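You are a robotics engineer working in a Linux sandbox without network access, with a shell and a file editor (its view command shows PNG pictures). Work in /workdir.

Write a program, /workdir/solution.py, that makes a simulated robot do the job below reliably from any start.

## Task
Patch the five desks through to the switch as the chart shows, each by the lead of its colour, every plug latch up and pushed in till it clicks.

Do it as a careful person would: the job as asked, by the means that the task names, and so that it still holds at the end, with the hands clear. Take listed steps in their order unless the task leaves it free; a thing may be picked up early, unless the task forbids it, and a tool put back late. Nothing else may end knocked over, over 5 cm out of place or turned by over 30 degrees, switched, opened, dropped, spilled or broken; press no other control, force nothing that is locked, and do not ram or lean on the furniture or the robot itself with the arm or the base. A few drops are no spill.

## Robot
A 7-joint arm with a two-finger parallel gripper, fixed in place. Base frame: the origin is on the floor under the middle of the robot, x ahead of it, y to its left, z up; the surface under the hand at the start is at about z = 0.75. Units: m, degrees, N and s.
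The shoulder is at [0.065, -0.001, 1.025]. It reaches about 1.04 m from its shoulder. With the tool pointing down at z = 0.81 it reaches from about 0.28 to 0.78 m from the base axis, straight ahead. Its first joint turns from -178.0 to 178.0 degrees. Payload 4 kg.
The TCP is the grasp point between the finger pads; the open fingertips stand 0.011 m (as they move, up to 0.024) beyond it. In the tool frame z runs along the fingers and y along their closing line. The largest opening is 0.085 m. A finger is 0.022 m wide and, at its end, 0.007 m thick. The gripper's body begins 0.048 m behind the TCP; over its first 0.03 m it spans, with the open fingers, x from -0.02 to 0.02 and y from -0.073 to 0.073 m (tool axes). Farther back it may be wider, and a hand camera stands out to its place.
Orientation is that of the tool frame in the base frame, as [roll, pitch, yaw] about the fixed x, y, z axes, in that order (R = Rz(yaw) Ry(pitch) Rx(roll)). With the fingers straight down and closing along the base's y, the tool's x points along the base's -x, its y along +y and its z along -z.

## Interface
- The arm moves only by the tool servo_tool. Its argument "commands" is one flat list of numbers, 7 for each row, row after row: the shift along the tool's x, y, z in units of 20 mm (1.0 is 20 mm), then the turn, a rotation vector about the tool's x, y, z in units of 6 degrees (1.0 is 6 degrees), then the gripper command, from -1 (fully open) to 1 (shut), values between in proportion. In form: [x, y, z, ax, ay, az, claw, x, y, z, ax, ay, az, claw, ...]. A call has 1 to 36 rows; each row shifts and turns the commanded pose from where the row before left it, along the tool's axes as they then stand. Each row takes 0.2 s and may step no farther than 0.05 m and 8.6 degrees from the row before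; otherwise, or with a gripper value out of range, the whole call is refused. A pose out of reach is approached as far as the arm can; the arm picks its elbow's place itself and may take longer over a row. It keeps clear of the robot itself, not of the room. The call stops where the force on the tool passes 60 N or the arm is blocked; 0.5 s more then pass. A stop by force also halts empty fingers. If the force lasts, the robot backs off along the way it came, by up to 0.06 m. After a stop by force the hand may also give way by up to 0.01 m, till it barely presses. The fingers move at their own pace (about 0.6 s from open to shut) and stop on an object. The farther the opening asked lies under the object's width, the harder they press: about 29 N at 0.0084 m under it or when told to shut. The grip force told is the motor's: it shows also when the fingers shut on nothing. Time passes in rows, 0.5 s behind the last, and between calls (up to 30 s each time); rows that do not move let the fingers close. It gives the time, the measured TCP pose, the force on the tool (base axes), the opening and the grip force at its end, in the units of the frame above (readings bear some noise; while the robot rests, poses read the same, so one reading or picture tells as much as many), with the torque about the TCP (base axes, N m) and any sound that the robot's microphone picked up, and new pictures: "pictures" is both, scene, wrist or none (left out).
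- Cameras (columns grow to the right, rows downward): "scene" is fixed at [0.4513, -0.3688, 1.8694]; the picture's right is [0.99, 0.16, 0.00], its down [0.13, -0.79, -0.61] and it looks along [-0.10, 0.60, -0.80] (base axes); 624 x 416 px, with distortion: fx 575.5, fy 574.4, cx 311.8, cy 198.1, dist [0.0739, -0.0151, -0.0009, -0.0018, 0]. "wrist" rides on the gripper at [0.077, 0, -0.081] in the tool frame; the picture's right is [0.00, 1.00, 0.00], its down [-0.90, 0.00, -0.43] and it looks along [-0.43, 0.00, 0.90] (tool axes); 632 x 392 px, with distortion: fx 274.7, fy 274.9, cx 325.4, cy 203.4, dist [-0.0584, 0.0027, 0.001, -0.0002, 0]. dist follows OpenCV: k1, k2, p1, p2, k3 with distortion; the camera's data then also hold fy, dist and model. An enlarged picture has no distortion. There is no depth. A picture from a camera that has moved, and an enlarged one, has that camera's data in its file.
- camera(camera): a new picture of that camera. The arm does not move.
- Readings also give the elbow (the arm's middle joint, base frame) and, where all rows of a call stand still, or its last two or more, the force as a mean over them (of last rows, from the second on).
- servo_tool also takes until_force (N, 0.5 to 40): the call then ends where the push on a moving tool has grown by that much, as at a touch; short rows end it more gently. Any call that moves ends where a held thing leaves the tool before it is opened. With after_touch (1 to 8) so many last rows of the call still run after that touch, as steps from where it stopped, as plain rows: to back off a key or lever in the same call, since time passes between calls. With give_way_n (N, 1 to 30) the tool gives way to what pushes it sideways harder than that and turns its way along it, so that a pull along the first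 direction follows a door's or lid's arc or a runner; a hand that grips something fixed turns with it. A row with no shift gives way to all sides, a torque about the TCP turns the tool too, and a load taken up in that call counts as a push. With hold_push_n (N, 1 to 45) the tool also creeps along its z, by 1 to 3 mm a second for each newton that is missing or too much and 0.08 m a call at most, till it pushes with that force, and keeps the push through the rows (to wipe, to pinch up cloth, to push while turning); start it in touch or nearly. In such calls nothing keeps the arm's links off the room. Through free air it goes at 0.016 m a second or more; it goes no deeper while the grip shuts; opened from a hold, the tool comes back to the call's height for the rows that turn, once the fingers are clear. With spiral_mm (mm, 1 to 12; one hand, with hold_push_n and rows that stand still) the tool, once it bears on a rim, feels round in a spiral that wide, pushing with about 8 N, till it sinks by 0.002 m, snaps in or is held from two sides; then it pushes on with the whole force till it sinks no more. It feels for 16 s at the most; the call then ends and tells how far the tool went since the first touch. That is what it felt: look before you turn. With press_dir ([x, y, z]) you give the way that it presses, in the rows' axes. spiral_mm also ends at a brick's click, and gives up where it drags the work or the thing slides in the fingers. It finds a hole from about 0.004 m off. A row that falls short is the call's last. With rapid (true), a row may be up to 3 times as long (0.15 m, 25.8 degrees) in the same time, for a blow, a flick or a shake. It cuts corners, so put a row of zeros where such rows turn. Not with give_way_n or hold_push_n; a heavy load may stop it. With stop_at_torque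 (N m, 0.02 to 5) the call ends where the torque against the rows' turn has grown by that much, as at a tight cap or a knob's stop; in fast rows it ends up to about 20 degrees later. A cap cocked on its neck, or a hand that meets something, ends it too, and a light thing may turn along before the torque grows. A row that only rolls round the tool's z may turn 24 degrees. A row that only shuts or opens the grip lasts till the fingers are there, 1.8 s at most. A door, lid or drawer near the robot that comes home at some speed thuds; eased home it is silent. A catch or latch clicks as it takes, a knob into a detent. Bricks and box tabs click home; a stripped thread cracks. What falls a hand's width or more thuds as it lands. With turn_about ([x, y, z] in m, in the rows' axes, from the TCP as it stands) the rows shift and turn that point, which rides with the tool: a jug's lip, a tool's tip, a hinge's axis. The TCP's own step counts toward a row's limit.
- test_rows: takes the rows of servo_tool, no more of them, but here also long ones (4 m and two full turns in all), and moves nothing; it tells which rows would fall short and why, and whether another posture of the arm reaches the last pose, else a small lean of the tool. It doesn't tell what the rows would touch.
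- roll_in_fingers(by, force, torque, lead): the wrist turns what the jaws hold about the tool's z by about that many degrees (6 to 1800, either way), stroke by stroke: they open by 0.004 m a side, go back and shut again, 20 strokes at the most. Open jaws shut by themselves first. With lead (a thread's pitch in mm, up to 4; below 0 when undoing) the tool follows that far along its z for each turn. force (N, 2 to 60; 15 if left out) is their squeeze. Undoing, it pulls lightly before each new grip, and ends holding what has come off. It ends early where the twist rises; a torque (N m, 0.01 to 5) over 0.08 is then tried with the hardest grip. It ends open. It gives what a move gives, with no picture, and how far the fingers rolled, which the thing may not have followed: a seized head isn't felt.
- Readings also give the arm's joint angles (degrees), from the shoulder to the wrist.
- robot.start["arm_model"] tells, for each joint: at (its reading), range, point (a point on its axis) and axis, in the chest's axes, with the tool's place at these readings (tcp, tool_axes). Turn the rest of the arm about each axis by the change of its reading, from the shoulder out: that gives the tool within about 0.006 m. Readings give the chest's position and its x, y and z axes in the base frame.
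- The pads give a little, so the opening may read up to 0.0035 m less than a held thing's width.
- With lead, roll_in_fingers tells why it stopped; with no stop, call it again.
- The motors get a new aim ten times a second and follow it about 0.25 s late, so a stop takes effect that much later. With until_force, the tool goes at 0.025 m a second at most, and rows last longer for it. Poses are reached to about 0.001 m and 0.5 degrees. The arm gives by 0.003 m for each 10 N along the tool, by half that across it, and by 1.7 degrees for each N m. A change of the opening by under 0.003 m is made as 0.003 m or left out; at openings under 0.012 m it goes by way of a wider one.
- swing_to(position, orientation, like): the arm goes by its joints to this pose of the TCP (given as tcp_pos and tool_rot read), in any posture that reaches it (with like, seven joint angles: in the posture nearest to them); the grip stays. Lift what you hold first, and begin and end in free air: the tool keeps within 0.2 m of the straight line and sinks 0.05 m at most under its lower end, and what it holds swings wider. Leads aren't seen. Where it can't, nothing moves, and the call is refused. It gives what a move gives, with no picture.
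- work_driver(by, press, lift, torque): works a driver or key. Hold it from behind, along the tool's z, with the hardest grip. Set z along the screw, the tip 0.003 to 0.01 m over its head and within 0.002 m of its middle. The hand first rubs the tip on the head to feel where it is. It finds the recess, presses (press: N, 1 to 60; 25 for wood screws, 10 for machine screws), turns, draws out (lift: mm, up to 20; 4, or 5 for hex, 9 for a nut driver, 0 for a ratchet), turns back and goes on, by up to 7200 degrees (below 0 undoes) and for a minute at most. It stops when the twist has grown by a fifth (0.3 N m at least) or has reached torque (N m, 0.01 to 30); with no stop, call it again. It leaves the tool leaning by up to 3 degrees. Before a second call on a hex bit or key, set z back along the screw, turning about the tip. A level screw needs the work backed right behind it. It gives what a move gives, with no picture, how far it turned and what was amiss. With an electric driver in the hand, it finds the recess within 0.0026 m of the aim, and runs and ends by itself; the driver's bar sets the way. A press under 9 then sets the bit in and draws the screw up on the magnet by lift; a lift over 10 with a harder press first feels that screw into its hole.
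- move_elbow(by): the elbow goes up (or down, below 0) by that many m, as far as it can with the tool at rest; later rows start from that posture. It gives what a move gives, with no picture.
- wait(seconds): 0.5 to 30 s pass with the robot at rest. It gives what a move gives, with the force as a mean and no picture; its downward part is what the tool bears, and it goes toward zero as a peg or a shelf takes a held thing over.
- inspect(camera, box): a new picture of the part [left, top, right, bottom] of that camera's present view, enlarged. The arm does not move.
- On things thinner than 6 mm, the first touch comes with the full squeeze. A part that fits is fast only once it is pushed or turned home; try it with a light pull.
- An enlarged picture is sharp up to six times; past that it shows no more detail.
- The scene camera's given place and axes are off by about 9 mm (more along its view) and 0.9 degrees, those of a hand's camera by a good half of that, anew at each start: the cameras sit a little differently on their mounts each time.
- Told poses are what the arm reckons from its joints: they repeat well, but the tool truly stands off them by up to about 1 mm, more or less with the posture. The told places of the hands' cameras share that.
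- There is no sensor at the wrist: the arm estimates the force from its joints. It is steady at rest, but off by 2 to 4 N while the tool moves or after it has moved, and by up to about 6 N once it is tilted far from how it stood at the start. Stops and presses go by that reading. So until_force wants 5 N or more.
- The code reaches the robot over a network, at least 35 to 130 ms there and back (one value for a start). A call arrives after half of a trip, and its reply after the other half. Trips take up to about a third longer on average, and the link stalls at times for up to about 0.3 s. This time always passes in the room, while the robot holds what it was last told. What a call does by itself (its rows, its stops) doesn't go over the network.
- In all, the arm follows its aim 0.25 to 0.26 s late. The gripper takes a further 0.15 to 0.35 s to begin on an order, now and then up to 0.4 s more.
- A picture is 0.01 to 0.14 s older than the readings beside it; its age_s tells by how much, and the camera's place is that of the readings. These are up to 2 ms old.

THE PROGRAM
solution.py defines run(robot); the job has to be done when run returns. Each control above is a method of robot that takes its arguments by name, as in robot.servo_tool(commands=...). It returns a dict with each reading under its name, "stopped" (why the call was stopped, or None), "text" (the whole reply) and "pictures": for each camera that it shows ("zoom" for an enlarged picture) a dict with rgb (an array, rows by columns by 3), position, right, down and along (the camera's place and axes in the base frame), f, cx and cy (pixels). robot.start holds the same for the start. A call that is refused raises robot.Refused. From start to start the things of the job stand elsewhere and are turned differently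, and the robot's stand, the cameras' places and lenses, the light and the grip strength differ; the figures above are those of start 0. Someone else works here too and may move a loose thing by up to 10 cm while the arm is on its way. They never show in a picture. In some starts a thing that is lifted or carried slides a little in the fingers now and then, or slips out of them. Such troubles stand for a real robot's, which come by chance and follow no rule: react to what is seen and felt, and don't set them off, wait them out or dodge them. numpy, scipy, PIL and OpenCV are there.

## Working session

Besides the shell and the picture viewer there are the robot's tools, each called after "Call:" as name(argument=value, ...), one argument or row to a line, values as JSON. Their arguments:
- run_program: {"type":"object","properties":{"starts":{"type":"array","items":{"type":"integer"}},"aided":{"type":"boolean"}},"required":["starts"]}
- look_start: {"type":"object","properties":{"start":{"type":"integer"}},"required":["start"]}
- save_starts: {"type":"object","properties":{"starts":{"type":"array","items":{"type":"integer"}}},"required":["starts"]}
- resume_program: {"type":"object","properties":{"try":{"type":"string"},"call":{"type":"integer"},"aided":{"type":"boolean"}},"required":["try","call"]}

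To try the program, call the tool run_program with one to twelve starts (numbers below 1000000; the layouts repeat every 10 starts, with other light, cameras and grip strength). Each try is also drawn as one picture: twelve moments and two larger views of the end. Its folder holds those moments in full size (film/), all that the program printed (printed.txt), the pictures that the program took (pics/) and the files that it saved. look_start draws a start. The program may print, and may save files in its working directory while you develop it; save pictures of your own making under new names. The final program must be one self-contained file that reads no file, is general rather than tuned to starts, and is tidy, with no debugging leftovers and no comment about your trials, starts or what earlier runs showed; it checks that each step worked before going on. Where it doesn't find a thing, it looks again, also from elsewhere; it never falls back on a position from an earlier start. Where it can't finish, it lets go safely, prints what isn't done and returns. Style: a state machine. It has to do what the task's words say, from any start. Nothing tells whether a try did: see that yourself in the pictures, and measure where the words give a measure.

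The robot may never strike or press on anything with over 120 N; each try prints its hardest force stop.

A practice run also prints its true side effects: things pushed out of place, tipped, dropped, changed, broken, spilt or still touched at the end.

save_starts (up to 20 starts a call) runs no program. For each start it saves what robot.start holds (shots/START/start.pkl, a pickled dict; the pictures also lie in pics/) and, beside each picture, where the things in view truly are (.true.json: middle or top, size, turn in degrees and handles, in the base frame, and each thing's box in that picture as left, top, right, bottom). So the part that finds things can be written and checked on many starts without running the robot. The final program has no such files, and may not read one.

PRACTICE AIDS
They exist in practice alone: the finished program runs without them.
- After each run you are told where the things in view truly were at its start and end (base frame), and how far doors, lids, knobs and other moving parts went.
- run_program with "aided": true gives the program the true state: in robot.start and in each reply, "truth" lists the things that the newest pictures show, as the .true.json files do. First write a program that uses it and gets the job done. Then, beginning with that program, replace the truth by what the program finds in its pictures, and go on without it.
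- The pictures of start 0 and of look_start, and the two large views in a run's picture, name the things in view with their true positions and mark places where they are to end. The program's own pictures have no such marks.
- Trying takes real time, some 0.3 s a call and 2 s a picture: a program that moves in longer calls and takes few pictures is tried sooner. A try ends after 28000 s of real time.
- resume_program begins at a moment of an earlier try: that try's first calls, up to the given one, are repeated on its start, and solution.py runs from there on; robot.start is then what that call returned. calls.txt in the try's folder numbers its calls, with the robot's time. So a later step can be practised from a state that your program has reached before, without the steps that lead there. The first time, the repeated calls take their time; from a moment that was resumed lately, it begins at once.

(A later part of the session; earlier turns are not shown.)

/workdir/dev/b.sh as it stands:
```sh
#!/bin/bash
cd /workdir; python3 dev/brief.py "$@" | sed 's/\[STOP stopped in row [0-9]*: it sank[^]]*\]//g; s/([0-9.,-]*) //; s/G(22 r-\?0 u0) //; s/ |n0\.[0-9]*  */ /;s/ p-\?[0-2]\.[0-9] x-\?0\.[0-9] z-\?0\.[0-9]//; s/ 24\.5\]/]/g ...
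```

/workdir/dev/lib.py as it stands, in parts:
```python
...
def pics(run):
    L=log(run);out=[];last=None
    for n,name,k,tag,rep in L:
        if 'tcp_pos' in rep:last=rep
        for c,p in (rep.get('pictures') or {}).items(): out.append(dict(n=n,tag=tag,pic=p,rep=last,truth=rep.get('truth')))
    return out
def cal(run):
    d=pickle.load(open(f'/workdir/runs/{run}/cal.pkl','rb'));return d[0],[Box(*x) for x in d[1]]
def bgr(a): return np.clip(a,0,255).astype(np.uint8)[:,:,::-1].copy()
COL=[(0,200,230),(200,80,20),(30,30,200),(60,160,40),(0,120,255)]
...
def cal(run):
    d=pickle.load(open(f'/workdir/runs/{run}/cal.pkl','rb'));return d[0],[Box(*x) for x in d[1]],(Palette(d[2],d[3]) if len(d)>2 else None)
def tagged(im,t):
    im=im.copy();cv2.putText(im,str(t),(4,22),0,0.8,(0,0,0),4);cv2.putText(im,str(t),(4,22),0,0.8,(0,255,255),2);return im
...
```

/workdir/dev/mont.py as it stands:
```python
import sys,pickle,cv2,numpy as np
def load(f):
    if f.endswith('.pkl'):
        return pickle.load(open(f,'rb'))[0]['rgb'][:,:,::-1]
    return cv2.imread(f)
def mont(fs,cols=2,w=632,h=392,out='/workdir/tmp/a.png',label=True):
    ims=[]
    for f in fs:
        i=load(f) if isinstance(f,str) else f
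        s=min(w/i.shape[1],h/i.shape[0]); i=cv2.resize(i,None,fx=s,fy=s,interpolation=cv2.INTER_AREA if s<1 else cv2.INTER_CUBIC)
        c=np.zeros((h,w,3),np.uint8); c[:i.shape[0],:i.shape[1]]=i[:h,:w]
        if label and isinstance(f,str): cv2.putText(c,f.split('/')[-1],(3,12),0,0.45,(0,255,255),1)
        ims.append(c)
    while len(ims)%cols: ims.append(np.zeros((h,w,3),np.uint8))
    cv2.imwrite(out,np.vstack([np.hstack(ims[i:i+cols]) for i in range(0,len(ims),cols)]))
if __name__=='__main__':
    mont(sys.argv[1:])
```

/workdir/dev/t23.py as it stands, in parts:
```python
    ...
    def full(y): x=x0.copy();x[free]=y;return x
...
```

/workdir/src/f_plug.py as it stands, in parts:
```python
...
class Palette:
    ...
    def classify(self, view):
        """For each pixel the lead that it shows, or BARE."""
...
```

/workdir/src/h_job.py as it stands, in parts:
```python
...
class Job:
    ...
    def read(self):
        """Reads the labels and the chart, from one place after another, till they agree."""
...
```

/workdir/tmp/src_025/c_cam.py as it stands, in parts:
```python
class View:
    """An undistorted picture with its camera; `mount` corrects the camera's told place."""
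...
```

Call:
run_program(
  starts=[140,141,142,143,144,145,146,147,148,149,150,155],
  aided=true,
)

```text
start 140: the program ran to its end; ended at 1225 s after 464 calls; force stops 0; side effects: none; picture: runs/027_start140/film.png
truly, at the start (base frame, m): yellow patch lead middle [0.587, 0.305, 0.753]; yellow plug middle [0.453, 0.385, 0.756], turned 62.0 degrees; yellow plug middle [0.472, 0.422, 0.756], turned 62.0 degrees; blue patch lead middle [0.447, 0.111, 0.753]; blue plug middle [0.34, 0.232, 0.756], turned 34.0 degrees; blue plug middle [0.375, 0.255, 0.756], turned 34.0 degrees; red patch lead middle [0.26, 0.569, 0.753]; red plug middle [0.363, 0.444, 0.756], turned -133.0 degrees; red plug middle [0.392, 0.475, 0.756], turned -133.0 degrees; green patch lead middle [0.116, 0.514, 0.753]; green plug middle [0.257, 0.434, 0.756], turned -112.0 degrees; green plug middle [0.272, 0.473, 0.756], turned -112.0 degrees; orange patch lead middle [0.147, 0.363, 0.752]; orange plug middle [0.287, 0.282, 0.756], turned -113.0 degrees; orange plug middle [0.303, 0.321, 0.756], turned -113.0 degrees
truly, at the end (base frame, m): yellow patch lead middle [0.318, 0.411, 0.763]; yellow plug middle [0.298, 0.622, 0.78], turned -45.0 degrees; yellow plug middle [0.537, 0.383, 0.78], turned -46.0 degrees; blue patch lead middle [0.314, 0.397, 0.765]; blue plug middle [0.325, 0.595, 0.78], turned -45.0 degrees; blue plug middle [0.51, 0.41, 0.78], turned -45.0 degrees; red patch lead middle [0.376, 0.354, 0.764]; red plug middle [0.591, 0.329, 0.78], turned -45.0 degrees; red plug middle [0.352, 0.568, 0.78], turned -45.0 degrees; green patch lead middle [0.366, 0.345, 0.763]; green plug middle [0.564, 0.356, 0.78], turned -46.0 degrees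; green plug middle [0.379, 0.541, 0.78], turned -45.0 degrees; orange patch lead middle [0.44, 0.283, 0.761]; orange plug middle [0.645, 0.275, 0.78], turned -45.0 degrees; orange plug middle [0.432, 0.488, 0.78], turned -45.0 degrees

start 141: the program ran to its end; ended at 1195 s after 433 calls; force stops 0; side effects: none; picture: runs/027_start141/film.png
truly, at the start (base frame, m): yellow patch lead middle [0.483, 0.253, 0.754]; yellow plug middle [0.414, 0.399, 0.756], turned 16.0 degrees; yellow plug middle [0.454, 0.41, 0.756], turned 16.0 degrees; blue patch lead middle [0.61, 0.191, 0.753]; blue plug middle [0.484, 0.293, 0.756], turned 44.0 degrees; blue plug middle [0.514, 0.322, 0.756], turned 44.0 degrees; red patch lead middle [0.318, 0.61, 0.754]; red plug middle [0.416, 0.478, 0.756], turned -143.0 degrees; red plug middle [0.44, 0.51, 0.756], turned -135.0 degrees; green patch lead middle [0.246, 0.644, 0.754]; green plug middle [0.28, 0.49, 0.756], turned -155.0 degrees; green plug middle [0.347, 0.511, 0.756], turned -141.0 degrees; orange patch lead middle [0.226, 0.466, 0.753]; orange plug middle [0.292, 0.318, 0.756], turned -149.0 degrees; orange plug middle [0.327, 0.34, 0.756], turned -148.0 degrees
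truly, at the end (base frame, m): yellow patch lead middle [0.356, 0.439, 0.763]; yellow plug middle [0.334, 0.657, 0.78], turned -44.0 degrees; yellow plug middle [0.572, 0.418, 0.78], turned -46.0 degrees; blue patch lead middle [0.349, 0.434, 0.765]; blue plug middle [0.36, 0.63, 0.78], turned -44.0 degrees; blue plug middle [0.545, 0.445, 0.78], turned -46.0 degrees; red patch lead middle [0.408, 0.409, 0.761]; red plug middle [0.626, 0.364, 0.78], turned -46.0 degrees; red plug middle [0.387, 0.603, 0.781], turned -44.0 degrees; green patch lead middle [0.391, 0.402, 0.76]; green plug middle [0.599, 0.392, 0.78], turned -46.0 degrees; green plug middle [0.413, 0.577, 0.78], turned -47.0 degrees; orange patch lead middle [0.473, 0.319, 0.765]; orange plug middle [0.68, 0.311, 0.78], turned -45.0 degrees; orange plug middle [0.468, 0.523, 0.78], turned -45.0 degrees

start 142: the program ran to its end; ended at 1295 s after 514 calls; force stops 0; side effects: none; picture: runs/027_start142/film.png
truly, at the start (base frame, m): yellow patch lead middle [0.67, 0.162, 0.754]; yellow plug middle [0.58, 0.294, 0.756], turned 25.0 degrees; yellow plug middle [0.604, 0.31, 0.756], turned 33.0 degrees; blue patch lead middle [0.577, 0.153, 0.754]; blue plug middle [0.429, 0.2, 0.756], turned 57.0 degrees; blue plug middle [0.436, 0.244, 0.756], turned 62.0 degrees; red patch lead middle [0.224, 0.513, 0.755]; red plug middle [0.362, 0.427, 0.756], turned -112.0 degrees; red plug middle [0.378, 0.467, 0.757], turned -115.0 degrees; green patch lead middle [0.252, 0.547, 0.753]; green plug middle [0.269, 0.382, 0.756], turned -164.0 degrees; green plug middle [0.337, 0.407, 0.758], turned -161.0 degrees; orange patch lead middle [0.163, 0.35, 0.752]; orange plug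 middle [0.294, 0.256, 0.756], turned -118.0 degrees; orange plug middle [0.314, 0.293, 0.756], turned -118.0 degrees
truly, at the end (base frame, m): yellow patch lead middle [0.386, 0.361, 0.781]; yellow plug middle [0.334, 0.586, 0.78], turned -44.0 degrees; yellow plug middle [0.572, 0.348, 0.78], turned -46.0 degrees; blue patch lead middle [0.395, 0.357, 0.789]; blue plug middle [0.36, 0.56, 0.78], turned -45.0 degrees; blue plug middle [0.545, 0.375, 0.78], turned -47.0 degrees; red patch lead middle [0.402, 0.332, 0.771]; red plug middle [0.626, 0.294, 0.78], turned -47.0 degrees; red plug middle [0.387, 0.533, 0.78], turned -44.0 degrees; green patch lead middle [0.392, 0.331, 0.771]; green plug middle [0.599, 0.321, 0.78], turned -46.0 degrees; green plug middle [0.414, 0.506, 0.78], turned -45.0 degrees; orange patch lead middle [0.461, 0.286, 0.778]; orange plug middle [0.679, 0.24, 0.78], turned -47.0 degrees; orange plug middle [0.467, 0.452, 0.78], turned -46.0 degrees

start 143: the program ran to its end; ended at 1427 s after 494 calls; force stops 0; side effects: none; picture: runs/027_start143/film.png
truly, at the start (base frame, m): yellow patch lead middle [0.553, 0.195, 0.753]; yellow plug middle [0.417, 0.283, 0.756], turned 50.0 degrees; yellow plug middle [0.444, 0.315, 0.756], turned 50.0 degrees; blue patch lead middle [0.434, 0.209, 0.753]; blue plug middle [0.287, 0.254, 0.756], turned 80.0 degrees; blue plug middle [0.294, 0.295, 0.756], turned 80.0 degrees; red patch lead middle [0.166, 0.67, 0.753]; red plug middle [0.233, 0.539, 0.756], turned -169.0 degrees; red plug middle [0.274, 0.547, 0.756], turned -169.0 degrees; green patch lead middle [0.168, 0.513, 0.753]; green plug middle [0.263, 0.382, 0.756], turned -137.0 degrees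; green plug middle [0.293, 0.411, 0.756], turned -137.0 degrees; orange patch lead middle [0.067, 0.356, 0.749]; orange plug middle [0.214, 0.291, 0.756], turned -107.0 degrees; orange plug middle [0.226, 0.331, 0.756], turned -107.0 degrees
truly, at the end (base frame, m): yellow patch lead middle [0.253, 0.408, 0.762]; yellow plug middle [0.227, 0.622, 0.78], turned -44.0 degrees; yellow plug middle [0.466, 0.383, 0.78], turned -46.0 degrees; blue patch lead middle [0.238, 0.403, 0.765]; blue plug middle [0.254, 0.595, 0.78], turned -45.0 degrees; blue plug middle [0.439, 0.41, 0.78], turned -45.0 degrees; red patch lead middle [0.313, 0.345, 0.764]; red plug middle [0.52, 0.329, 0.78], turned -46.0 degrees; red plug middle [0.281, 0.568, 0.78], turned -44.0 degrees; green patch lead middle [0.298, 0.342, 0.765]; green plug middle [0.493, 0.356, 0.78], turned -46.0 degrees; green plug middle [0.308, 0.541, 0.78], turned -45.0 degrees; orange patch lead middle [0.369, 0.283, 0.761]; orange plug middle [0.574, 0.275, 0.78], turned -46.0 degrees; orange plug middle [0.362, 0.487, 0.78], turned -44.0 degrees

start 144: the program ran to its end; ended at 1387 s after 494 calls; force stops 0; side effects: none; picture: runs/027_start144/film.png
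truly, at the start (base frame, m): yellow patch lead middle [0.635, 0.203, 0.753]; yellow plug middle [0.49, 0.276, 0.756], turned 56.0 degrees; yellow plug middle [0.514, 0.311, 0.756], turned 56.0 degrees; blue patch lead middle [0.571, 0.059, 0.753]; blue plug middle [0.461, 0.178, 0.756], turned 35.0 degrees; blue plug middle [0.495, 0.202, 0.756], turned 35.0 degrees; red patch lead middle [0.252, 0.555, 0.753]; red plug middle [0.362, 0.436, 0.756], turned -130.0 degrees; red plug middle [0.389, 0.468, 0.756], turned -130.0 degrees; green patch lead middle [0.301, 0.451, 0.753]; green plug middle [0.39, 0.334, 0.756], turned -159.0 degrees; green plug middle [0.429, 0.349, 0.756], turned -159.0 degrees; orange patch lead middle [0.232, 0.377, 0.753]; orange plug middle [0.34, 0.257, 0.756], turned -130.0 degrees; orange plug middle [0.367, 0.289, 0.756], turned -130.0 degrees
truly, at the end (base frame, m): yellow patch lead middle [0.358, 0.373, 0.763]; yellow plug middle [0.333, 0.587, 0.78], turned -45.0 degrees; yellow plug middle [0.572, 0.348, 0.78], turned -46.0 degrees; blue patch lead middle [0.347, 0.364, 0.764]; blue plug middle [0.36, 0.56, 0.78], turned -45.0 degrees; blue plug middle [0.546, 0.374, 0.78], turned -45.0 degrees; red patch lead middle [0.412, 0.319, 0.763]; red plug middle [0.626, 0.294, 0.78], turned -46.0 degrees; red plug middle [0.387, 0.533, 0.78], turned -44.0 degrees; green patch lead middle [0.418, 0.301, 0.761]; green plug middle [0.599, 0.321, 0.78], turned -46.0 degrees; green plug middle [0.414, 0.506, 0.78], turned -44.0 degrees; orange patch lead middle [0.471, 0.248, 0.765]; orange plug middle [0.68, 0.24, 0.78], turned -45.0 degrees; orange plug middle [0.468, 0.452, 0.78], turned -44.0 degrees

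start 145: the program ran to its end; ended at 2158 s after 770 calls; force stops 0; side effects: none; picture: runs/027_start145/film.png
truly, at the start (base frame, m): yellow patch lead middle [0.603, -0.126, 0.753]; yellow plug middle [0.546, 0.02, 0.756], turned 24.0 degrees; yellow plug middle [0.584, 0.037, 0.756], turned 24.0 degrees; blue patch lead middle [0.37, -0.124, 0.752]; blue plug middle [0.434, 0.024, 0.756], turned -31.0 degrees; blue plug middle [0.47, 0.003, 0.756], turned -31.0 degrees; red patch lead middle [0.632, 0.365, 0.753]; red plug middle [0.608, 0.21, 0.756], turned 169.0 degrees; red plug middle [0.649, 0.202, 0.756], turned 169.0 degrees; green patch lead middle [0.475, 0.395, 0.754]; green plug middle [0.472, 0.235, 0.756], turned -175.0 degrees; green plug middle [0.499, 0.234, 0.756], turned -178.0 degrees; orange patch lead middle [0.427, 0.279, 0.753]; orange plug middle [0.399, 0.116, 0.756], turned 177.0 degrees; orange plug middle [0.441, 0.122, 0.756], turned 176.0 degrees
truly, at the end (base frame, m): yellow patch lead middle [0.516, 0.165, 0.763]; yellow plug middle [0.65, 0.329, 0.78], turned -89.0 degrees; yellow plug middle [0.65, -0.008, 0.779], turned -91.0 degrees; blue patch lead middle [0.508, 0.164, 0.763]; blue plug middle [0.65, 0.291, 0.78], turned -89.0 degrees; blue plug middle [0.65, 0.03, 0.78], turned -92.0 degrees; red patch lead middle [0.435, -0.119, 0.755]; red plug middle [0.536, -0.281, 0.756], turned 31.0 degrees; red plug middle [0.378, -0.26, 0.756], turned 26.0 degrees; green patch lead middle [0.504, 0.086, 0.765]; green plug middle [0.65, -0.046, 0.78], turned -91.0 degrees; green plug middle [0.65, 0.215, 0.78], turned -89.0 degrees; orange patch lead middle [0.509, -0.008, 0.762]; orange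 plug middle [0.65, -0.161, 0.78], turned -91.0 degrees; orange plug middle [0.65, 0.139, 0.78], turned -89.0 degrees
Not done: red lead in 009
Not done: red lead in 4

start 146: the program ran to its end; ended at 2365 s after 1025 calls; force stops 0; side effects: none; picture: runs/027_start146/film.png
truly, at the start (base frame, m): yellow patch lead middle [0.563, 0.216, 0.753]; yellow plug middle [0.451, 0.333, 0.756], turned 36.0 degrees; yellow plug middle [0.485, 0.358, 0.756], turned 36.0 degrees; blue patch lead middle [0.427, 0.118, 0.753]; blue plug middle [0.285, 0.196, 0.756], turned 54.0 degrees; blue plug middle [0.31, 0.23, 0.756], turned 54.0 degrees; red patch lead middle [0.245, 0.482, 0.753]; red plug middle [0.376, 0.382, 0.756], turned -108.0 degrees; red plug middle [0.389, 0.422, 0.756], turned -108.0 degrees; green patch lead middle [0.097, 0.541, 0.754]; green plug middle [0.158, 0.399, 0.756], turned -136.0 degrees; green plug middle [0.225, 0.428, 0.756], turned -137.0 degrees; orange patch lead middle [0.151, 0.429, 0.753]; orange plug middle [0.258, 0.309, 0.756], turned -128.0 degrees; orange plug middle [0.286, 0.34, 0.756], turned -132.0 degrees
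truly, at the end (base frame, m): yellow patch lead middle [0.293, 0.401, 0.766]; yellow plug middle [0.501, 0.348, 0.78], turned -47.0 degrees; yellow plug middle [0.263, 0.587, 0.781], turned -45.0 degrees; blue patch lead middle [0.28, 0.362, 0.763]; blue plug middle [0.29, 0.56, 0.78], turned -44.0 degrees; blue plug middle [0.475, 0.375, 0.78], turned -45.0 degrees; red patch lead middle [0.339, 0.322, 0.764]; red plug middle [0.555, 0.294, 0.78], turned -46.0 degrees; red plug middle [0.317, 0.532, 0.779], turned -44.0 degrees; green patch lead middle [0.339, 0.305, 0.762]; green plug middle [0.528, 0.321, 0.78], turned -46.0 degrees; green plug middle [0.343, 0.506, 0.78], turned -44.0 degrees; orange patch lead middle [0.401, 0.276, 0.763]; orange plug middle [0.609, 0.24, 0.78], turned -47.0 degrees; orange plug middle [0.397, 0.452, 0.78], turned -45.0 degrees

start 147: the program ran to its end; ended at 1404 s after 513 calls; force stops 0; side effects: none; picture: runs/027_start147/film.png
truly, at the start (base frame, m): yellow patch lead middle [0.537, 0.365, 0.753]; yellow plug middle [0.403, 0.443, 0.756], turned 65.0 degrees; yellow plug middle [0.421, 0.481, 0.756], turned 65.0 degrees; blue patch lead middle [0.356, 0.221, 0.753]; blue plug middle [0.247, 0.341, 0.756], turned 35.0 degrees; blue plug middle [0.282, 0.365, 0.756], turned 35.0 degrees; red patch lead middle [0.162, 0.746, 0.753]; red plug middle [0.233, 0.607, 0.756], turned -156.0 degrees; red plug middle [0.272, 0.624, 0.756], turned -156.0 degrees; green patch lead middle [0.148, 0.579, 0.753]; green plug middle [0.229, 0.439, 0.756], turned -142.0 degrees; green plug middle [0.262, 0.465, 0.756], turned -142.0 degrees; orange patch lead middle [0.001, 0.623, 0.753]; orange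 plug middle [0.082, 0.483, 0.756], turned -143.0 degrees; orange plug middle [0.115, 0.509, 0.756], turned -143.0 degrees
truly, at the end (base frame, m): yellow patch lead middle [0.211, 0.52, 0.763]; yellow plug middle [0.192, 0.728, 0.78], turned -44.0 degrees; yellow plug middle [0.431, 0.489, 0.78], turned -45.0 degrees; blue patch lead middle [0.205, 0.506, 0.764]; blue plug middle [0.219, 0.701, 0.78], turned -45.0 degrees; blue plug middle [0.404, 0.516, 0.78], turned -45.0 degrees; red patch lead middle [0.275, 0.458, 0.763]; red plug middle [0.484, 0.435, 0.78], turned -46.0 degrees; red plug middle [0.246, 0.674, 0.78], turned -44.0 degrees; green patch lead middle [0.262, 0.452, 0.76]; green plug middle [0.458, 0.462, 0.78], turned -46.0 degrees; green plug middle [0.273, 0.647, 0.78], turned -44.0 degrees; orange patch lead middle [0.332, 0.39, 0.765]; orange plug middle [0.539, 0.381, 0.78], turned -45.0 degrees; orange plug middle [0.326, 0.594, 0.78], turned -44.0 degrees

start 148: the program ran to its end; ended at 1355 s after 496 calls; force stops 0; side effects: none; picture: runs/027_start148/film.png
truly, at the start (base frame, m): yellow patch lead middle [0.625, 0.266, 0.753]; yellow plug middle [0.486, 0.336, 0.756], turned 67.0 degrees; yellow plug middle [0.503, 0.375, 0.756], turned 67.0 degrees; blue patch lead middle [0.41, 0.187, 0.753]; blue plug middle [0.309, 0.313, 0.756], turned 31.0 degrees; blue plug middle [0.345, 0.335, 0.756], turned 31.0 degrees; red patch lead middle [0.239, 0.582, 0.754]; red plug middle [0.365, 0.48, 0.756], turned -122.0 degrees; red plug middle [0.385, 0.515, 0.756], turned -123.0 degrees; green patch lead middle [0.227, 0.583, 0.755]; green plug middle [0.261, 0.43, 0.756], turned -151.0 degrees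; green plug middle [0.307, 0.438, 0.756], turned -159.0 degrees; orange patch lead middle [0.095, 0.501, 0.753]; orange plug middle [0.188, 0.37, 0.756], turned -137.0 degrees; orange plug middle [0.219, 0.398, 0.756], turned -137.0 degrees
truly, at the end (base frame, m): yellow patch lead middle [0.284, 0.451, 0.763]; yellow plug middle [0.263, 0.657, 0.78], turned -45.0 degrees; yellow plug middle [0.501, 0.418, 0.78], turned -46.0 degrees; blue patch lead middle [0.277, 0.434, 0.764]; blue plug middle [0.29, 0.63, 0.78], turned -45.0 degrees; blue plug middle [0.475, 0.445, 0.78], turned -45.0 degrees; red patch lead middle [0.34, 0.39, 0.764]; red plug middle [0.555, 0.365, 0.78], turned -47.0 degrees; red plug middle [0.316, 0.603, 0.78], turned -44.0 degrees; green patch lead middle [0.333, 0.38, 0.761]; green plug middle [0.528, 0.391, 0.78], turned -46.0 degrees; green plug middle [0.343, 0.576, 0.78], turned -44.0 degrees; orange patch lead middle [0.4, 0.319, 0.765]; orange plug middle [0.609, 0.311, 0.78], turned -45.0 degrees; orange plug middle [0.397, 0.523, 0.78], turned -45.0 degrees

start 149: the program ran to its end; ended at 1338 s after 476 calls; force stops 0; side effects: none; picture: runs/027_start149/film.png
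truly, at the start (base frame, m): yellow patch lead middle [0.625, -0.08, 0.753]; yellow plug middle [0.57, 0.064, 0.756], turned 28.0 degrees; yellow plug middle [0.608, 0.084, 0.756], turned 28.0 degrees; blue patch lead middle [0.35, -0.108, 0.75]; blue plug middle [0.407, 0.044, 0.756], turned -28.0 degrees; blue plug middle [0.444, 0.024, 0.756], turned -28.0 degrees; red patch lead middle [0.64, 0.338, 0.753]; red plug middle [0.607, 0.187, 0.756], turned 161.0 degrees; red plug middle [0.647, 0.174, 0.756], turned 161.0 degrees; green patch lead middle [0.503, 0.298, 0.753]; green plug middle [0.499, 0.136, 0.756], turned -174.0 degrees; green plug middle [0.541, 0.141, 0.756], turned -174.0 degrees; orange patch lead middle [0.421, 0.335, 0.753]; orange plug middle [0.419, 0.174, 0.756], turned -173.0 degrees; orange plug middle [0.461, 0.179, 0.756], turned -173.0 degrees
truly, at the end (base frame, m): yellow patch lead middle [0.518, 0.174, 0.764]; yellow plug middle [0.65, 0.329, 0.78], turned -90.0 degrees; yellow plug middle [0.65, -0.009, 0.78], turned -91.0 degrees; blue patch lead middle [0.507, 0.14, 0.762]; blue plug middle [0.65, 0.291, 0.78], turned -89.0 degrees; blue plug middle [0.65, 0.029, 0.78], turned -89.0 degrees; red patch lead middle [0.517, 0.077, 0.764]; red plug middle [0.65, -0.084, 0.78], turned -91.0 degrees; red plug middle [0.65, 0.253, 0.78], turned -89.0 degrees; green patch lead middle [0.507, 0.093, 0.762]; green plug middle [0.65, -0.047, 0.78], turned -91.0 degrees; green plug middle [0.65, 0.215, 0.78], turned -90.0 degrees; orange patch lead middle [0.51, -0.009, 0.765]; orange plug middle [0.65, -0.161, 0.78], turned -90.0 degrees; orange plug middle [0.65, 0.139, 0.78], turned -89.0 degrees

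start 150: the program ran to its end; ended at 1201 s after 458 calls; force stops 0; side effects: none; picture: runs/027_start150/film.png
truly, at the start (base frame, m): yellow patch lead middle [0.587, 0.305, 0.753]; yellow plug middle [0.453, 0.385, 0.756], turned 62.0 degrees; yellow plug middle [0.472, 0.422, 0.756], turned 62.0 degrees; blue patch lead middle [0.447, 0.111, 0.753]; blue plug middle [0.34, 0.232, 0.756], turned 34.0 degrees; blue plug middle [0.375, 0.255, 0.756], turned 34.0 degrees; red patch lead middle [0.26, 0.569, 0.753]; red plug middle [0.363, 0.444, 0.756], turned -133.0 degrees; red plug middle [0.392, 0.475, 0.756], turned -133.0 degrees; green patch lead middle [0.116, 0.514, 0.753]; green plug middle [0.257, 0.434, 0.756], turned -112.0 degrees; green plug middle [0.272, 0.473, 0.756], turned -112.0 degrees; orange patch lead middle [0.147, 0.363, 0.752]; orange plug middle [0.287, 0.282, 0.756], turned -113.0 degrees; orange plug middle [0.303, 0.321, 0.756], turned -113.0 degrees
truly, at the end (base frame, m): yellow patch lead middle [0.318, 0.413, 0.763]; yellow plug middle [0.298, 0.622, 0.78], turned -44.0 degrees; yellow plug middle [0.537, 0.383, 0.78], turned -46.0 degrees; blue patch lead middle [0.314, 0.397, 0.765]; blue plug middle [0.325, 0.595, 0.78], turned -45.0 degrees; blue plug middle [0.51, 0.41, 0.78], turned -46.0 degrees; red patch lead middle [0.376, 0.354, 0.764]; red plug middle [0.591, 0.329, 0.78], turned -45.0 degrees; red plug middle [0.352, 0.568, 0.78], turned -44.0 degrees; green patch lead middle [0.368, 0.343, 0.763]; green plug middle [0.564, 0.356, 0.78], turned -46.0 degrees; green plug middle [0.379, 0.541, 0.78], turned -44.0 degrees; orange patch lead middle [0.439, 0.283, 0.761]; orange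 plug middle [0.644, 0.275, 0.78], turned -46.0 degrees; orange plug middle [0.433, 0.487, 0.78], turned -44.0 degrees

start 155: the program ran to its end; ended at 1396 s after 508 calls; force stops 0; side effects: none; picture: runs/027_start155/film.png
truly, at the start (base frame, m): yellow patch lead middle [0.603, -0.126, 0.753]; yellow plug middle [0.546, 0.02, 0.756], turned 24.0 degrees; yellow plug middle [0.584, 0.037, 0.756], turned 24.0 degrees; blue patch lead middle [0.37, -0.124, 0.752]; blue plug middle [0.434, 0.024, 0.756], turned -31.0 degrees; blue plug middle [0.47, 0.003, 0.756], turned -31.0 degrees; red patch lead middle [0.632, 0.365, 0.753]; red plug middle [0.608, 0.21, 0.756], turned 169.0 degrees; red plug middle [0.649, 0.202, 0.756], turned 169.0 degrees; green patch lead middle [0.475, 0.395, 0.754]; green plug middle [0.472, 0.235, 0.756], turned -175.0 degrees; green plug middle [0.499, 0.234, 0.756], turned -178.0 degrees; orange patch lead middle [0.427, 0.279, 0.753]; orange plug middle [0.399, 0.116, 0.756], turned 177.0 degrees; orange plug middle [0.441, 0.122, 0.756], turned 176.0 degrees
truly, at the end (base frame, m): yellow patch lead middle [0.515, 0.166, 0.765]; yellow plug middle [0.65, 0.329, 0.78], turned -89.0 degrees; yellow plug middle [0.65, -0.009, 0.78], turned -90.0 degrees; blue patch lead middle [0.505, 0.159, 0.761]; blue plug middle [0.65, 0.291, 0.78], turned -89.0 degrees; blue plug middle [0.65, 0.03, 0.78], turned -90.0 degrees; red patch lead middle [0.517, 0.081, 0.763]; red plug middle [0.65, -0.085, 0.78], turned -91.0 degrees; red plug middle [0.65, 0.253, 0.78], turned -89.0 degrees; green patch lead middle [0.503, 0.084, 0.764]; green plug middle [0.65, -0.046, 0.78], turned -91.0 degrees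; green plug middle [0.65, 0.215, 0.78], turned -89.0 degrees; orange patch lead middle [0.509, -0.008, 0.765]; orange plug middle [0.651, -0.161, 0.78], turned -90.0 degrees; orange plug middle [0.65, 0.139, 0.78], turned -89.0 degrees
```

```bash
cd /workdir; cp -r src tmp/src_027; W=170 dev/b.sh $(ls runs | grep ^027) 2>&1 | head -150
```

```text
===== 027_start140
 [shunt 2 [-83.9 338.4 ] [-95.8 480.5  26.7] 0 18 [-99.9 209.8 -57.9 211.8]] [shunt 0 [ -27.9 -284.2  ] [-201.6 -512.8  ] -28 0 [ -77.9 -270.1 -118.8 -262. ]] h-2 >CHOOSE
80 ora>012; 106 ora>6 -40 OK [hoist 73 0 1.4000 [-210, 340] 90]
136 HOI gre>010 -20 g3.9 [shunt 3 [-206.3   79.6  ] [-217.1  -30.7  ] 0 0 [-141.7  220.5 -239.7  256.5]] h-1 >CHOOSE
173 gre>3 D; 200 gre>010; 229 red>009; 255 red>4 0 LOW OK [hoist 190 0 0.2000 [-180, 340] 75]
281 HOI yel>2 115 g3.9
306 yel>2 D; 335 yel>007 140 OK [hoist 215 0 0.2000 [-180, 340] 75]
363 HOI blu>1 130 g3.9
387 blu>1 D; 415 blu>008 130 |a0.64 k0.0 m7 P17! CHECKS [time 1225.4 calls 462 rounds 19]
===== 027_start141
 SHORT SHORT [shunt 4 [-199.4  279.9  ] [-158.4  482.2   26.6] 0 17 [-238.1  225.3 -198.1  215.3]]
39 gre>010 -50 OK [shunt 0 [-228.7 -236.4  ] [-267.3 -404.4  ] 7 0 [-161.7 -163.3 -200.  -145.6]] h-0
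77 red>009 -40 G(22 r8 u0) F[1.0, -4.0, 5.4] OK
104 red>4 L; 129 gre>3 -65 OK [hoist 103 0 5.1000 [-195, -220] -90]
157 HOI yel>2 110 g3.9 [shunt 1 [-154.5 -386.2  ] [-129.3 -525.9   26.8] 6 19 [-162.8 -255.1 -120.  -261. ]] h-1 >CHOOSE
194 yel>007 -50 D |a0.70 p6.0 x0.2 z0.7 k0.0 m1 sp9 P17! S0.1k2.0
223 yel>2 -40 OK [hoist 185 21 0.4000 [-165, -320] -90]
252 HOI blu>1 135 g3.7 SHORT
277 blu>008 D; 306 blu>1 -25 OK [hoist 145 17 0.2000 [-180, -340] -75]
335 HOI ora>012 -55 g3.7
359 ora>012 D; 387 ora>6 -50 |a0.56 k0.0 m8 P17! CHECKS [time 1195.3 calls 433 rounds 17]
===== 027_start142
 [shunt 0 [-100.6 -390.6  ] [-271.1 -495.2  ] -21 0 [-120.9 -274.3  -98.1 -287.5]] [shunt 1 [-167.8 -363.   ] [-250.9 -471.6  ] -16 0 [-179.7 -211.4 -223.9 -198.9]] h-1 >
54 ora>012; 82 ora>6; 113 red>009; 141 gre>010 -65 None >PICK
143 gre>3; 171 gre>010 -10 None >PICK
173 TOW gre>010 -10 tow [-125.7 49.] PULL [-147.2 227.8] -31 g3.5
192 gre>010 20 G(19 r13 u0) t77 LOW |a0.75 p9.2 x0.9 z2.2 k0.0 m11 P17! S0.3k2.0
221 red>4 35 None >PICK
223 TOW red>4 35 tow [-126.3 49.2] PULL [-242.4 79.5] -2 g4.0
242 red>4 15 cov LOW OK
272 yel>2 95 |a0.57 k0.0 m2  sp8 P17! S-1.2k2.0(s0.58) >REGRIP >PUSH P17 P24 P31 P38 [unhook [-23.  -93.   51.3] [-1.2 -0.6  2.3]] S-1.8k2.0(s0.57)
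321 blu>1 130 h4 |a0.66 p-6.3 x0.0 z0.5 k0.0 m12 P17! S0.7k2.0
347 TOW blu>008 151 s0.00 tow [-294.3 -196.6] PULL [-117.6 -230.9] 28 g3.3
364 yel>007 L; 391 TOW blu>008 -124 s0.00 tow [-290.1 -107.8] PULL [-119.2 30.7] 21 g3.5
408 TOW blu>008 -160 s0.77 tow [-292.9 -24.1] SWING [-229.1 64.9] -25 g3.3
425 blu>008 160 ROLL27 G(22 r15 u0) t90 g15.6 >GRIP h-2 g0.0
447 TOW blu>008 160 tow [-292.3 74.5] SWING [-254.1 87.1] 0 g3.3
465 blu>008 145 |a0.67 k0.0 m8 P17! CHECKS [time 1295.1 calls 514 rounds 20]
===== 027_start143
 [shunt 3 [-129.7  312.2  ] [-236.7  517.3   25.4] 16 5 [-186.5  249.8 -146.1  261.5]] [shunt 1 [-134.1 -294.6  ] [-175.9 -521.3  ] -16 0 [-202.7 -259.1 -162.  -248. ]] h
88 ora>012; 116 ora>6; 147 yel>2; 175 yel>007 130 OK [hoist 100 16 4.9000 [-120, -360] -90]
206 HOI red>009 -40 g3.7
232 red>009 -70 h4 D OK
264 red>4 -75 h3 OK [hoist 148 7 0.3000 [-180, 340] 75]
296 HOI gre>010 -30 g3.7
320 gre>3 D; 349 gre>010 130 OK [hoist 196 0 0.2000 [-180, 340] 75]
378 HOI blu>1 145 h3 g0.0 [hoist 200 0 0.2000 [-180, 340] 75]
392 HOI blu>1 145 h2 g2.1
415 blu>1 D; 444 blu>008 145 |a0.63 k0.0 m1  sp8 P17! CHECKS [time 1426.7 calls 494 rounds 19]
===== 027_start144
 [shunt 2 [-106.4  383.4  ] [-119.4  525.4   26.3] 0 12 [ -68.9  259.4 -110.9  255.4]] [shunt 4 [-240.8  268.4  ] [-259.4  472.2  ] 0 0 [-216.2  207.3 -258.2  203.3]] h-1
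67 gre>010; 93 gre>3 -60 OK [hoist 71 14 1.8000 [-120, 320] 90]
122 HOI red>009 -40 h2 g2.7 SHORT
147 red>4 D; 178 red>009 110 OK [hoist 114 30 1.9000 [-120, 320] 90]
207 HOI yel>2 140 h3 g1.9
231 yel>2 D; 261 yel>007 120 |a0.64 p-6.6 x-0.2 z-1.1 k0.0 m8 P17 P24! S0.1k2.0 [hoist 117 0 0.4000 [-165, -320] -90]
291 HOI blu>1 125 g4.2
315 blu>008 D; 347 blu>1 -40 OK [hoist 186 0 0.2000 [-180, -340] -75]
377 HOI ora>012 -40 h3 g1.1 [hoist 181 0 0.2000 [-180, -340] -75]
391 HOI ora>012 -45 g4.2
414 ora>012 -35 D |a0.63 k0.0 m-0  sp7 P17! S-1.0k2.0
444 ora>6 -40 |a0.56 p-3.6 x-0.0 z-0.4 k0.0 m-0  sp7 P17! CHECKS [time 1387.0 calls 493 rounds 19]
===== 027_start145
 [shunt 3 [-195.   412.5  ] [-179.2  523.3   26.8] -5 21 [-194.1  254.7 -166.   254.4]] [shunt 0 [ -41.1 -310.8  ] [ -95.4 -504.6  ] -15 0 [ -65.3 -232.1 -106.6 -239.9]] 
84 blu>1; 112 blu>008 75 t90 OK
143 red>009 -90 None >PICK [hoist 392 30 1.2000 [-210, -340] -90]
145 HOI red>4 -95 g3.6
171 red>009 -100 ROLL120 t86 >PICK
173 red>009 -100 ROLL120 t86 g12.1 >TURN_O [turn 90 [-60.0]]
195 red>009 5 s0.74 ROLL120 G(22 r0 u36) t74 >PICK
197 red>4 -15 t74
208 TOW red>4 -10 tow [-199.7 -403.3] SWING [-217.8 -367.3] 0 g7.6
226 TOW red>009 120 s0.00 tow [-303.2 -354.6] PULL [ -17.8 -446.8] 17 h3 g3.6 [hoist 92 0 0.8000 [-195, -340] -90]
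244 HOI red>4 10 g4.0 SHORT [shunt 2 [-216.3  -83.5  ] [-250.    22.7  ] 0 0 [-100.  -169.3 -232.  -271.3]] h-1 >CHOOSE [hoist 123 4 2.9000 [-165, -340] -90]
286 HOI yel>2 100 h2 g1.3 [hoist 108 0 2.9000 [-135, -340] -75]
302 HOI yel>2 95 h2 g1.6 [hoist 102 0 2.9000 [-165, -340] -90]
317 HOI yel>2 95 h3 g0.0
332 yel>2 100 G(22 r0 u18) t90 OK
362 yel>007 90 t90 h3 |a0.54 p-5.3 x0.0 z-0.1 k0.0 m1  sp8 P17 P24! S0.1k2.0 [hoist 158 0 0.8000 [-120, -380] -75]
395 HOI ora>012 -85 g4.0
421 ora>012 D; 452 ora>6 -80 |a0.62 p5.4 x0.5 z1.0 k0.0 m10 P17! S0.5k2.0 [hoist 128 23 0.7000 [-195, 320] 90]
483 HOI gre>010 -90 g3.6
507 gre>3 85 h5 D OK
536 gre>010; 565 red>009 -55 ROLL120 t93 >PICK
567 red>4 -50 ROLL120 t90 >PICK
569 red>009 -55 ROLL120 t93 >TURN_O [turn 180 [-60.0, 60.0]]
588 red>009 -45 ROLL120 t90 >PICK
590 red>4 -55 ROLL120 t90 >PICK
592 red>009 -45 ROLL120 t90 >TURN_O [turn 180 [-60.0, 60.0, -60.0]]
612 red>009 -50 ROLL120 t90 >PICK
614 red>4 -60 ROLL120 t90 >PICK
616 red>009 -50 ROLL120 t90 >TURN_O [turn 180 [-60.0, 60.0, -60.0, 60.0]]
636 red>009 -20 ROLL-120 t90 >PICK
638 red>4 -50 ROLL120 t90 >PICK
640 red>009 -20 ROLL-120 t90 >TURN_O [turn 180 [-60.0, 60.0, -60.0, 60.0, -60.0]]
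660 red>009 -35 ROLL120 t89 >PICK
662 red>4 -55 ROLL120 t90 >PICK
664 red>009 -35 ROLL120 t89 >TURN_O [turn 180 [-60.0, 60.0, -60.0, 60.0, -60.0, 60.0]]
684 red>009 -45 ROLL120 t88 >PICK
686 red>4 -45 ROLL120 t90 >PICK
688 red>009 -45 ROLL-120 t88 >TURN_O [turn 180 [-60.0, 60.0, -60.0, 60.0, -60.0, 60.0, -60.0]]
708 red>009 -60 ROLL120 t89 >PICK
710 red>4 -60 ROLL120 t90 >PICK
712 red>009 -60 ROLL-120 t89 >TURN_O [turn 180 [-60.0, 60.0, -60.0, 60.0, -60.0, 60.0, -60.0, 60.0]] [STOP stopped in row 12: the arm was blocked (hand on something outsi
732 red>009 -50 ROLL-120 t90 >PICK
734 red>4 -65 ROLL120 t90 >PICK
736 red>009 -50 ROLL120 t90 >TURN_O [turn 180 [-60.0, 60.0, -60.0, 60.0, -60.0, 60.0, -60.0, 60.0, -60.0]] CHECKS [time 2158.2 calls 770 rounds 33]
===== 027_start146
 [shunt 1 [-214.2 -305.3  ] [-184.3 -505.8  ] 0 0 [-244.4 -240.  -202.4 -234. ]] [shunt 2 [-119.4  283.6  ] [-81.6 418.4 ] -11 0 [-91.7 145.1 -52.6 157.8]] h-1 >CHOOSE [s
93 ora>012 -40 OK [hoist 123 0 3.8000 [-210, 380] 90]
119 HOI gre>010 -40 h3 g0.0 [hoist 126 0 3.6000 [-210, 360] 90]
133 HOI gre>010 -40 g3.9
156 gre>3 D; 185 gre>010; 216 ora>6; 245 red>009; 271 red>4 10 cov G(22 r0 u30) LOW OK
300 yel>2 120 None >PICK [hoist 295 0 0.2000 [-150, 340] 75]
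302 HOI yel>007 130 g3.9 [hoist 304 0 0.2000 [-150, 340] 75]
321 HOI yel>007 125 h4 g0.0
334 yel>2 40 s0.65 ROLL-120 t104 >PICK [hoist 298 0 0.2000 [-150, 340] 75]
336 HOI yel>007 125 h4 g0.0
349 yel>2 130 |a0.56 k0.0 m1  sp7 P17! S-2.9k2.0(s0.44) >REGRIP >PUSH P17 P24 P31 P38 [STOP stopped in row 9: the arm was blocked; the commanded pose is now the measured 
833 yel>007 58 s0.00 ROLL-120 None t103 >PICK
835 TOW yel>007 58 s0.00 tow [-152.9 -241.8] PULL [-214.7 -344.6] 3 g3.9
852 blu>1 150 cov None >PICK
854 blu>008; 882 yel>007 -47 s0.00 ROLL-120 t91 >PICK
884 TOW yel>007 -47 s0.00 tow [-219. -297.1] PULL [-156. -128.4] -7 h5 g0.0
898 blu>1 0 cov LOW OK
926 yel>007 155 s0.65 t92
933 yel>007 -44 s0.00 t92 >PICK
935 TOW yel>007 -44 s0.00 tow [-207.9 -261.1] PULL [-118. -105.2] -10 g3.9
952 yel>007 160 ROLL-59 G(22 r11 u0) t104 g12.0 LOW >TURN_O [turn -90 [60.0]] SHORT
974 yel>007 120 |a0.70 p5.1 x0.4 z0.5 k0.0 m1 sp10 P17! CHECKS [time 2365.0 calls 1025 rounds 26]
===== 027_start147
 SHORT SHORT [shunt 4 [-210.3  400.6   26.4] [-211.5  454.9   26.8] 0 27 [-258.1  195.8 -216.1  189.8]] [shunt 1 [-274.9 -331.   ] [-262.7 -381.3  ] 4 0 [-210.4 -115.5 -2
93 gre>010; 118 gre>3; 149 red>009 -50 None >PICK [hoist 338 30 5.4000 [-150, -220] -75]
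151 HOI red>4 -50 g3.6
175 red>009 -50 t90 D |a0.67 p-1.2 x0.6 z3.7 k0.0 m7 P17 P24! S-0.6k2.0
204 red>4 -75 OK [hoist 162 0 1.6000 [-135, -340] -105]
235 HOI yel>2 120 g4.0
259 yel>007 D; 291 yel>2 -5 h4 OK [hoist 112 0 0.3000 [-150, -340] -90]
323 HOI blu>1 130 g4.0 SHORT
348 blu>008 -50 [STOP stopped in row 2: the held thing left the tool; the commanded pose is now the measure] D OK
379 blu>1 -40 OK [hoist 140 29 0.2000 [-150, -340] -75]
410 HOI ora>012 -55 g3.6
434 ora>012 D; 465 ora>6 -40 |a0.58 p-5.3 x-0.0 z-0.8 k0.0 m5 P17 P24! CHECKS [time 1403.7 calls 513 rounds 20]
===== 027_start148
 [shunt 4 [-240.4  351.8  ] [-237.2  466.5  ] 0 0 [-265.3  200.  -223.3  198. ]] [shunt 1 [-266.9 -291.3  ] [-241.  -399.9  ] 9 0 [-237.5 -128.4 -194.5 -131.9]] h-0 >CHOO
76 gre>010; 102 red>009 -35 None >PICK
104 red>4; 130 gre>3 -45 t91 h4 LOW OK
158 red>009 50 None >PICK
160 TOW red>009 50 tow [-22.3 -18.6] SWING [-124.1 32.4] 0 g3.6
178 red>009 60 OK [hoist 165 0 0.8000 [-150, 260] 90]
```

```bash
cd /workdir && W=150 dev/b.sh 027_start148 027_start149 027_start150 027_start155 2>&1 | tail -n +9 | grep -v "^ \[shunt"; grep -n "yellow lead in 2" -A75 runs/027_start146/notes.txt | sed -n '/\[349\]/,$p' | cut -c1-170 | head -60
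```

```text
224 HOI yel>2 125 h3 g2.9
247 yel>2 D; 277 yel>007 150 |a0.58 p-5.5 x-0.2 z-0.8 k0.0 m6 P17 P24! S0.0k2.0 [hoist 113 0 0.3000 [-150, -340] -90]
306 HOI blu>1 130 g4.0 SHORT
331 blu>008 D; 362 blu>1 -35 OK [hoist 152 0 0.2000 [-150, -340] -75]
392 HOI ora>012 -65 g4.0
416 ora>012 D; 448 ora>6 -40 |a0.52 k0.0 m6 P17 P24! CHECKS [time 1355.4 calls 496 rounds 20]
===== 027_start149
67 blu>1; 93 blu>008; 122 gre>010; 148 gre>3 -80 LOW OK [shunt 4 [-257.   396.1  ] [-236.3  510.8   25.9] 0 9 [-297.6  257.9 -283.6  245.9]] h-0 [hoist 92 23 0.7000 [-150, 280] 90]
188 HOI red>009 -75 g3.7 SHORT
213 red>4 70 t82 D |a0.51 p7.0 x0.5 z1.1 k0.0 m2  sp8 P17! S-0.3k2.0
244 red>009 65 OK [hoist 135 0 0.5000 [-165, -300] -90]
273 HOI yel>2 95 h3 g1.7 [shunt 0 [-110.5 -495.1  ] [-146.6 -532.8  ] -6 0 [-101.5 -282.6  -58.7 -276.8]] >CHOOSE [hoist 163 False]
300 yel>2; 326 yel>007 30 s0.77 ROLL13 cov None >PICK
328 TOW yel>007 30 s0.77 tow [-194.3 -111.2] PULL [-221.4 -329.6] 48 g4.1
345 yel>007 120 OK [hoist 204 10 0.2000 [-150, -340] -75]
376 HOI ora>012 -105 g2.0
400 ora>012 D; 429 ora>6 -90 |a0.40 k0.0 m8 P17! CHECKS [time 1338.4 calls 476 rounds 20]
===== 027_start150
78 ora>012 -25 |a0.68 k0.0 m12 P17! S1.0k2.0
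104 ora>6 -45 |a0.70 k0.0 m8 P17! S1.0k2.0 [hoist 64 0 1.4000 [-195, 340] 90]
133 HOI gre>010 -20 g4.0
157 gre>3 D; 186 gre>010; 215 red>009; 243 red>4 0 G(19 r0 u0) LOW OK [hoist 171 0 0.2000 [-180, 340] 75]
270 HOI yel>2 115 h2 g2.3
294 yel>2 D; 325 yel>007 145 OK [hoist 157 0 0.2000 [-180, 340] 75]
355 HOI blu>1 130 h2 g2.0
379 blu>1 D; 409 blu>008 130 |a0.55 k0.0 m-1  sp10 P17! CHECKS [time 1201.4 calls 458 rounds 18]
===== 027_start155
80 blu>1; 108 blu>008; 138 red>009 -95 None >PICK [hoist 389 30 0.8000 [-195, -320] -90]
140 HOI red>4 -90 g3.6
164 red>009 D; 194 TOW red>4 -125 tow [-300.5 -173.] SWING [-228.5 -173.] 0 g4.0
212 red>4 -125 OK [hoist 95 15 0.9000 [-195, -320] -90]
242 HOI gre>010 -90 g3.6
266 gre>010 D; 295 gre>3 -90 |a0.61 p-6.5 x0.0 z-1.1 k0.0 m7 P17! S-0.3k2.0 [hoist 122 0 0.5000 [-150, -300] -90]
324 HOI yel>2 95 g4.0
348 yel>007 D; 377 yel>2 -70 OK [hoist 158 0 0.2000 [-150, -340] -75]
406 HOI ora>012 -85 g4.0
430 ora>012 D; 461 ora>6 -85 |a0.51 k0.0 m8 P17! CHECKS [time 1396.1 calls 508 rounds 20]
150-    [349] order 0 1 [0.0, 0.0] [0.0, 0.0] [(0, set()), (1, set()), (2, set()), (3, set()), (4, set())]
151:[349] t=870 INSPECT yellow lead in 2 P0(0.4151,0.2906,0.7556 y130.0 p0.0 r0.0 s0.94)
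152-    [351] near P0(0.4144,0.2921,0.7557 y127.5 p0.1 r0.3 s0.79) notch 0.0016 covered False G(gap22 roll0 run0)
153-        truth-est [ 0.6 -0.4  0.3] yaw 0.5 tilt 90 q [   7   54  -70   98 -126  -69   39]
154-    [355] touched -0.0000
155-    [357] shut 0.0140 [-0.0005  0.0002  0.0005]
156-    [358] pinned False
157-    [358] detour
158-    [360] carried [ 2.1 -1.9  0.4] 0.0140
159-    [361] align P0(0.4758,0.3215,0.7796 y44.8 p-0.4 r0.2 s0.56) [ 0.3104  0.0215 -0.0624] True [-0.   0.2 -0.3] 0.0000
160-        truth-est [0.8 0.2 0.4] yaw 0.1 tilt 90 q [  12   54  -47   88 -135  -57  -27]
161-    [363] met 0.0010
162-   [364] STOP stopped in row 10: it sank and bears again, or is held from two sides; the commanded pose is now the measured 
163-    [364] spiral 0.0074
164-    [366] pressed 17 0.0134 [-13.2   0.2   4.9] snap
165-    [368] home 0.0136 [-6.9 -2.3  3.9]
166-    [373] seat P0(0.4973,0.3421,0.7797 y43.4 p0.3 r0.1 s0.44) [-2.9 -0.6  0. ] 0.0020
167-    [373] RELEASE -> REGRIP
168-    [376] REGRIP -> PUSH
169-    [377] pressed 17 0.0106 [-15.6   1.5   6.3] 
170-    [378] pressed 24 0.0110 [-24.8   1.8   9.5] 
171-    [379] pressed 31 0.0113 [-30.2   2.6  10.9] 
172-    [380] pressed 38 0.0120 [-33.6   6.5   8.8] 
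173-   [381] STOP stopped in row 9: the arm was blocked; the commanded pose is now the measured one
174-    [381] pressed 45 0.0139 [-3.5  0.4  3. ] 
175-    [382] home 0.0139 [-1.3 -0.3  3. ]
176-    [387] seat P0(0.4974,0.3422,0.7796 y44.5 p0.3 r0.0 s0.46) [-2.8 -0.6  0. ] 0.0020
177-    [387] RELEASE -> REGRIP
178-    [390] REGRIP -> PUSH
179-    [391] pressed 17 0.0108 [-17.4   2.9   8. ] 
180-    [392] pressed 24 0.0107 [-25.3   2.5  10.1] 
181-    [393] pressed 31 0.0110 [-31.3   1.4  11.5] 
182-    [394] pressed 38 0.0119 [-33.4   5.8  11. ] 
183-   [395] STOP stopped in row 9: the arm was blocked; the commanded pose is now the measured one
184-    [395] pressed 45 0.0137 [-2.5  1.7  2.5] 
185-    [396] home 0.0138 [-1.   0.8  2.4]
186-    [402] seat P0(0.4976,0.3423,0.7796 y44.4 p0.2 r0.0 s0.41) [-2.6 -0.6  0. ] 0.0020
187-    [402] RELEASE -> REGRIP
188-    [405] REGRIP -> PUSH
189-    [406] pressed 17 0.0113 [-16.1   1.6   7.7] 
190-    [407] pressed 24 0.0114 [-22.8   1.3   9.9] 
191-    [408] pressed 31 0.0118 [-30.6   3.6  11.8] 
192-    [409] pressed 38 0.0124 [-34.3   6.5   9.6] 
193-   [410] STOP stopped in row 9: the arm was blocked; the commanded pose is now the measured one
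194-    [410] pressed 45 0.0144 [-4.7  0.3  2.3] 
195-    [411] home 0.0144 [-2.3 -0.3  2. ]
196-    [417] seat P0(0.4973,0.3422,0.7796 y44.5 p0.3 r0.1 s0.47) [-2.8 -0.5  0. ] 0.0020
197-    [417] RELEASE -> REGRIP
198-    [420] REGRIP -> PUSH
199-    [421] pressed 17 0.0110 [-18.6   1.5   7.5] 
200-    [422] pressed 24 0.0111 [-23.1   0.6   7.9] 
201-    [423] pressed 31 0.0113 [-31.    1.7  10.5] 
202-    [424] pressed 38 0.0120 [-31.5   6.7  11. ] 
203-   [425] STOP stopped in row 9: the arm was blocked; the commanded pose is now the measured one
204-    [425] pressed 45 0.0141 [-3.9  1.5  4.1] 
205-    [426] home 0.0141 [-1.8  1.   4. ]
206-    [432] seat P0(0.4981,0.3429,0.7796 y44.4 p0.2 r0.0 s0.42) [-1.8 -0.6  0. ] 0.0020
207-    [432] RELEASE -> REGRIP
208-    [435] REGRIP -> PUSH
209-    [436] pressed 17 0.0117 [-16.8   3.4   7.1] 
```

```bash
cd /workdir && grep -n "seat P0" runs/027_start142/notes.txt | cut -c1-120; grep "seat P0" runs/027_start146/notes.txt | tail -4| cut -c1-120; cat > dev/t33.py <<'E'
# judge pictures: RUN:n ...
exec(open('/workdir/dev/lib.py').read())
ims=[]
for a in sys.argv[1:]:
    run,ks=a.split(':');P=pics(run);m,B,pal=cal(run)
    for k in ks.split(','):
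        p=min(P,key=lambda p:abs(p['n']-int(k)));v=View(p['pic'],m);L=pal.classify(v)
        im=np.full(L.shape+(3,),200,np.uint8)
        for j in range(5):im[L==j]=COL[j]
        ims+=[tagged(bgr(v.rgb),f"{run[-3:]}:{p['n']}"),im]
mont(ims,4,400,248)
E
python3 dev/t33.py 027_start146:373,387 027_start142:$(grep "seat P0" runs/027_start142/notes.txt | head -2 | sed 's/.*\[\([0-9]*\)\] seat.*/\1/' | paste -sd,)
```

```text
138:    [295] seat P0(0.5685,0.3430,0.7800 y45.9 p0.0 r-0.0 s0.58) [-1.2 -0.3  0. ] 0.0020
147:    [314] seat P0(0.5682,0.3425,0.7800 y46.0 p-0.0 r-0.1 s0.57) [-1.8 -0.4  0. ] 0.0020
181:    [386] seat P0(0.3308,0.5835,0.7800 y45.9 p0.1 r0.1 s0.81) [ 0.668  -0.0354  0.0125] 0.0020
222:    [500] seat P0(0.5694,0.3444,0.7800 y44.4 p-0.1 r0.1 s0.80) [ 0.3765 -0.0145  0.0305] 0.0020
228:    [512] seat P0(0.3308,0.5832,0.7800 y47.0 p-0.1 r0.2 s0.81) [ 0.3989 -0.2444  0.0115] 0.0020
    [828] seat P0(0.4985,0.3441,0.7796 y45.5 p0.0 r0.1 s0.69) [-0.7059 -0.0395 -0.0143] 0.0020
    [1001] seat P0(0.2595,0.5837,0.7796 y44.7 p0.2 r-0.1 s0.81) [-0.2326  0.4781  0.0146] 0.0020
    [1011] seat P0(0.4979,0.3451,0.7796 y43.2 p-0.1 r0.2 s0.80) [-0.4  1.1  0. ] 0.0020
    [1023] seat P0(0.2596,0.5835,0.7796 y44.6 p-0.0 r-0.0 s0.82) [-0.3211  0.2832  0.0182] 0.0020
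```

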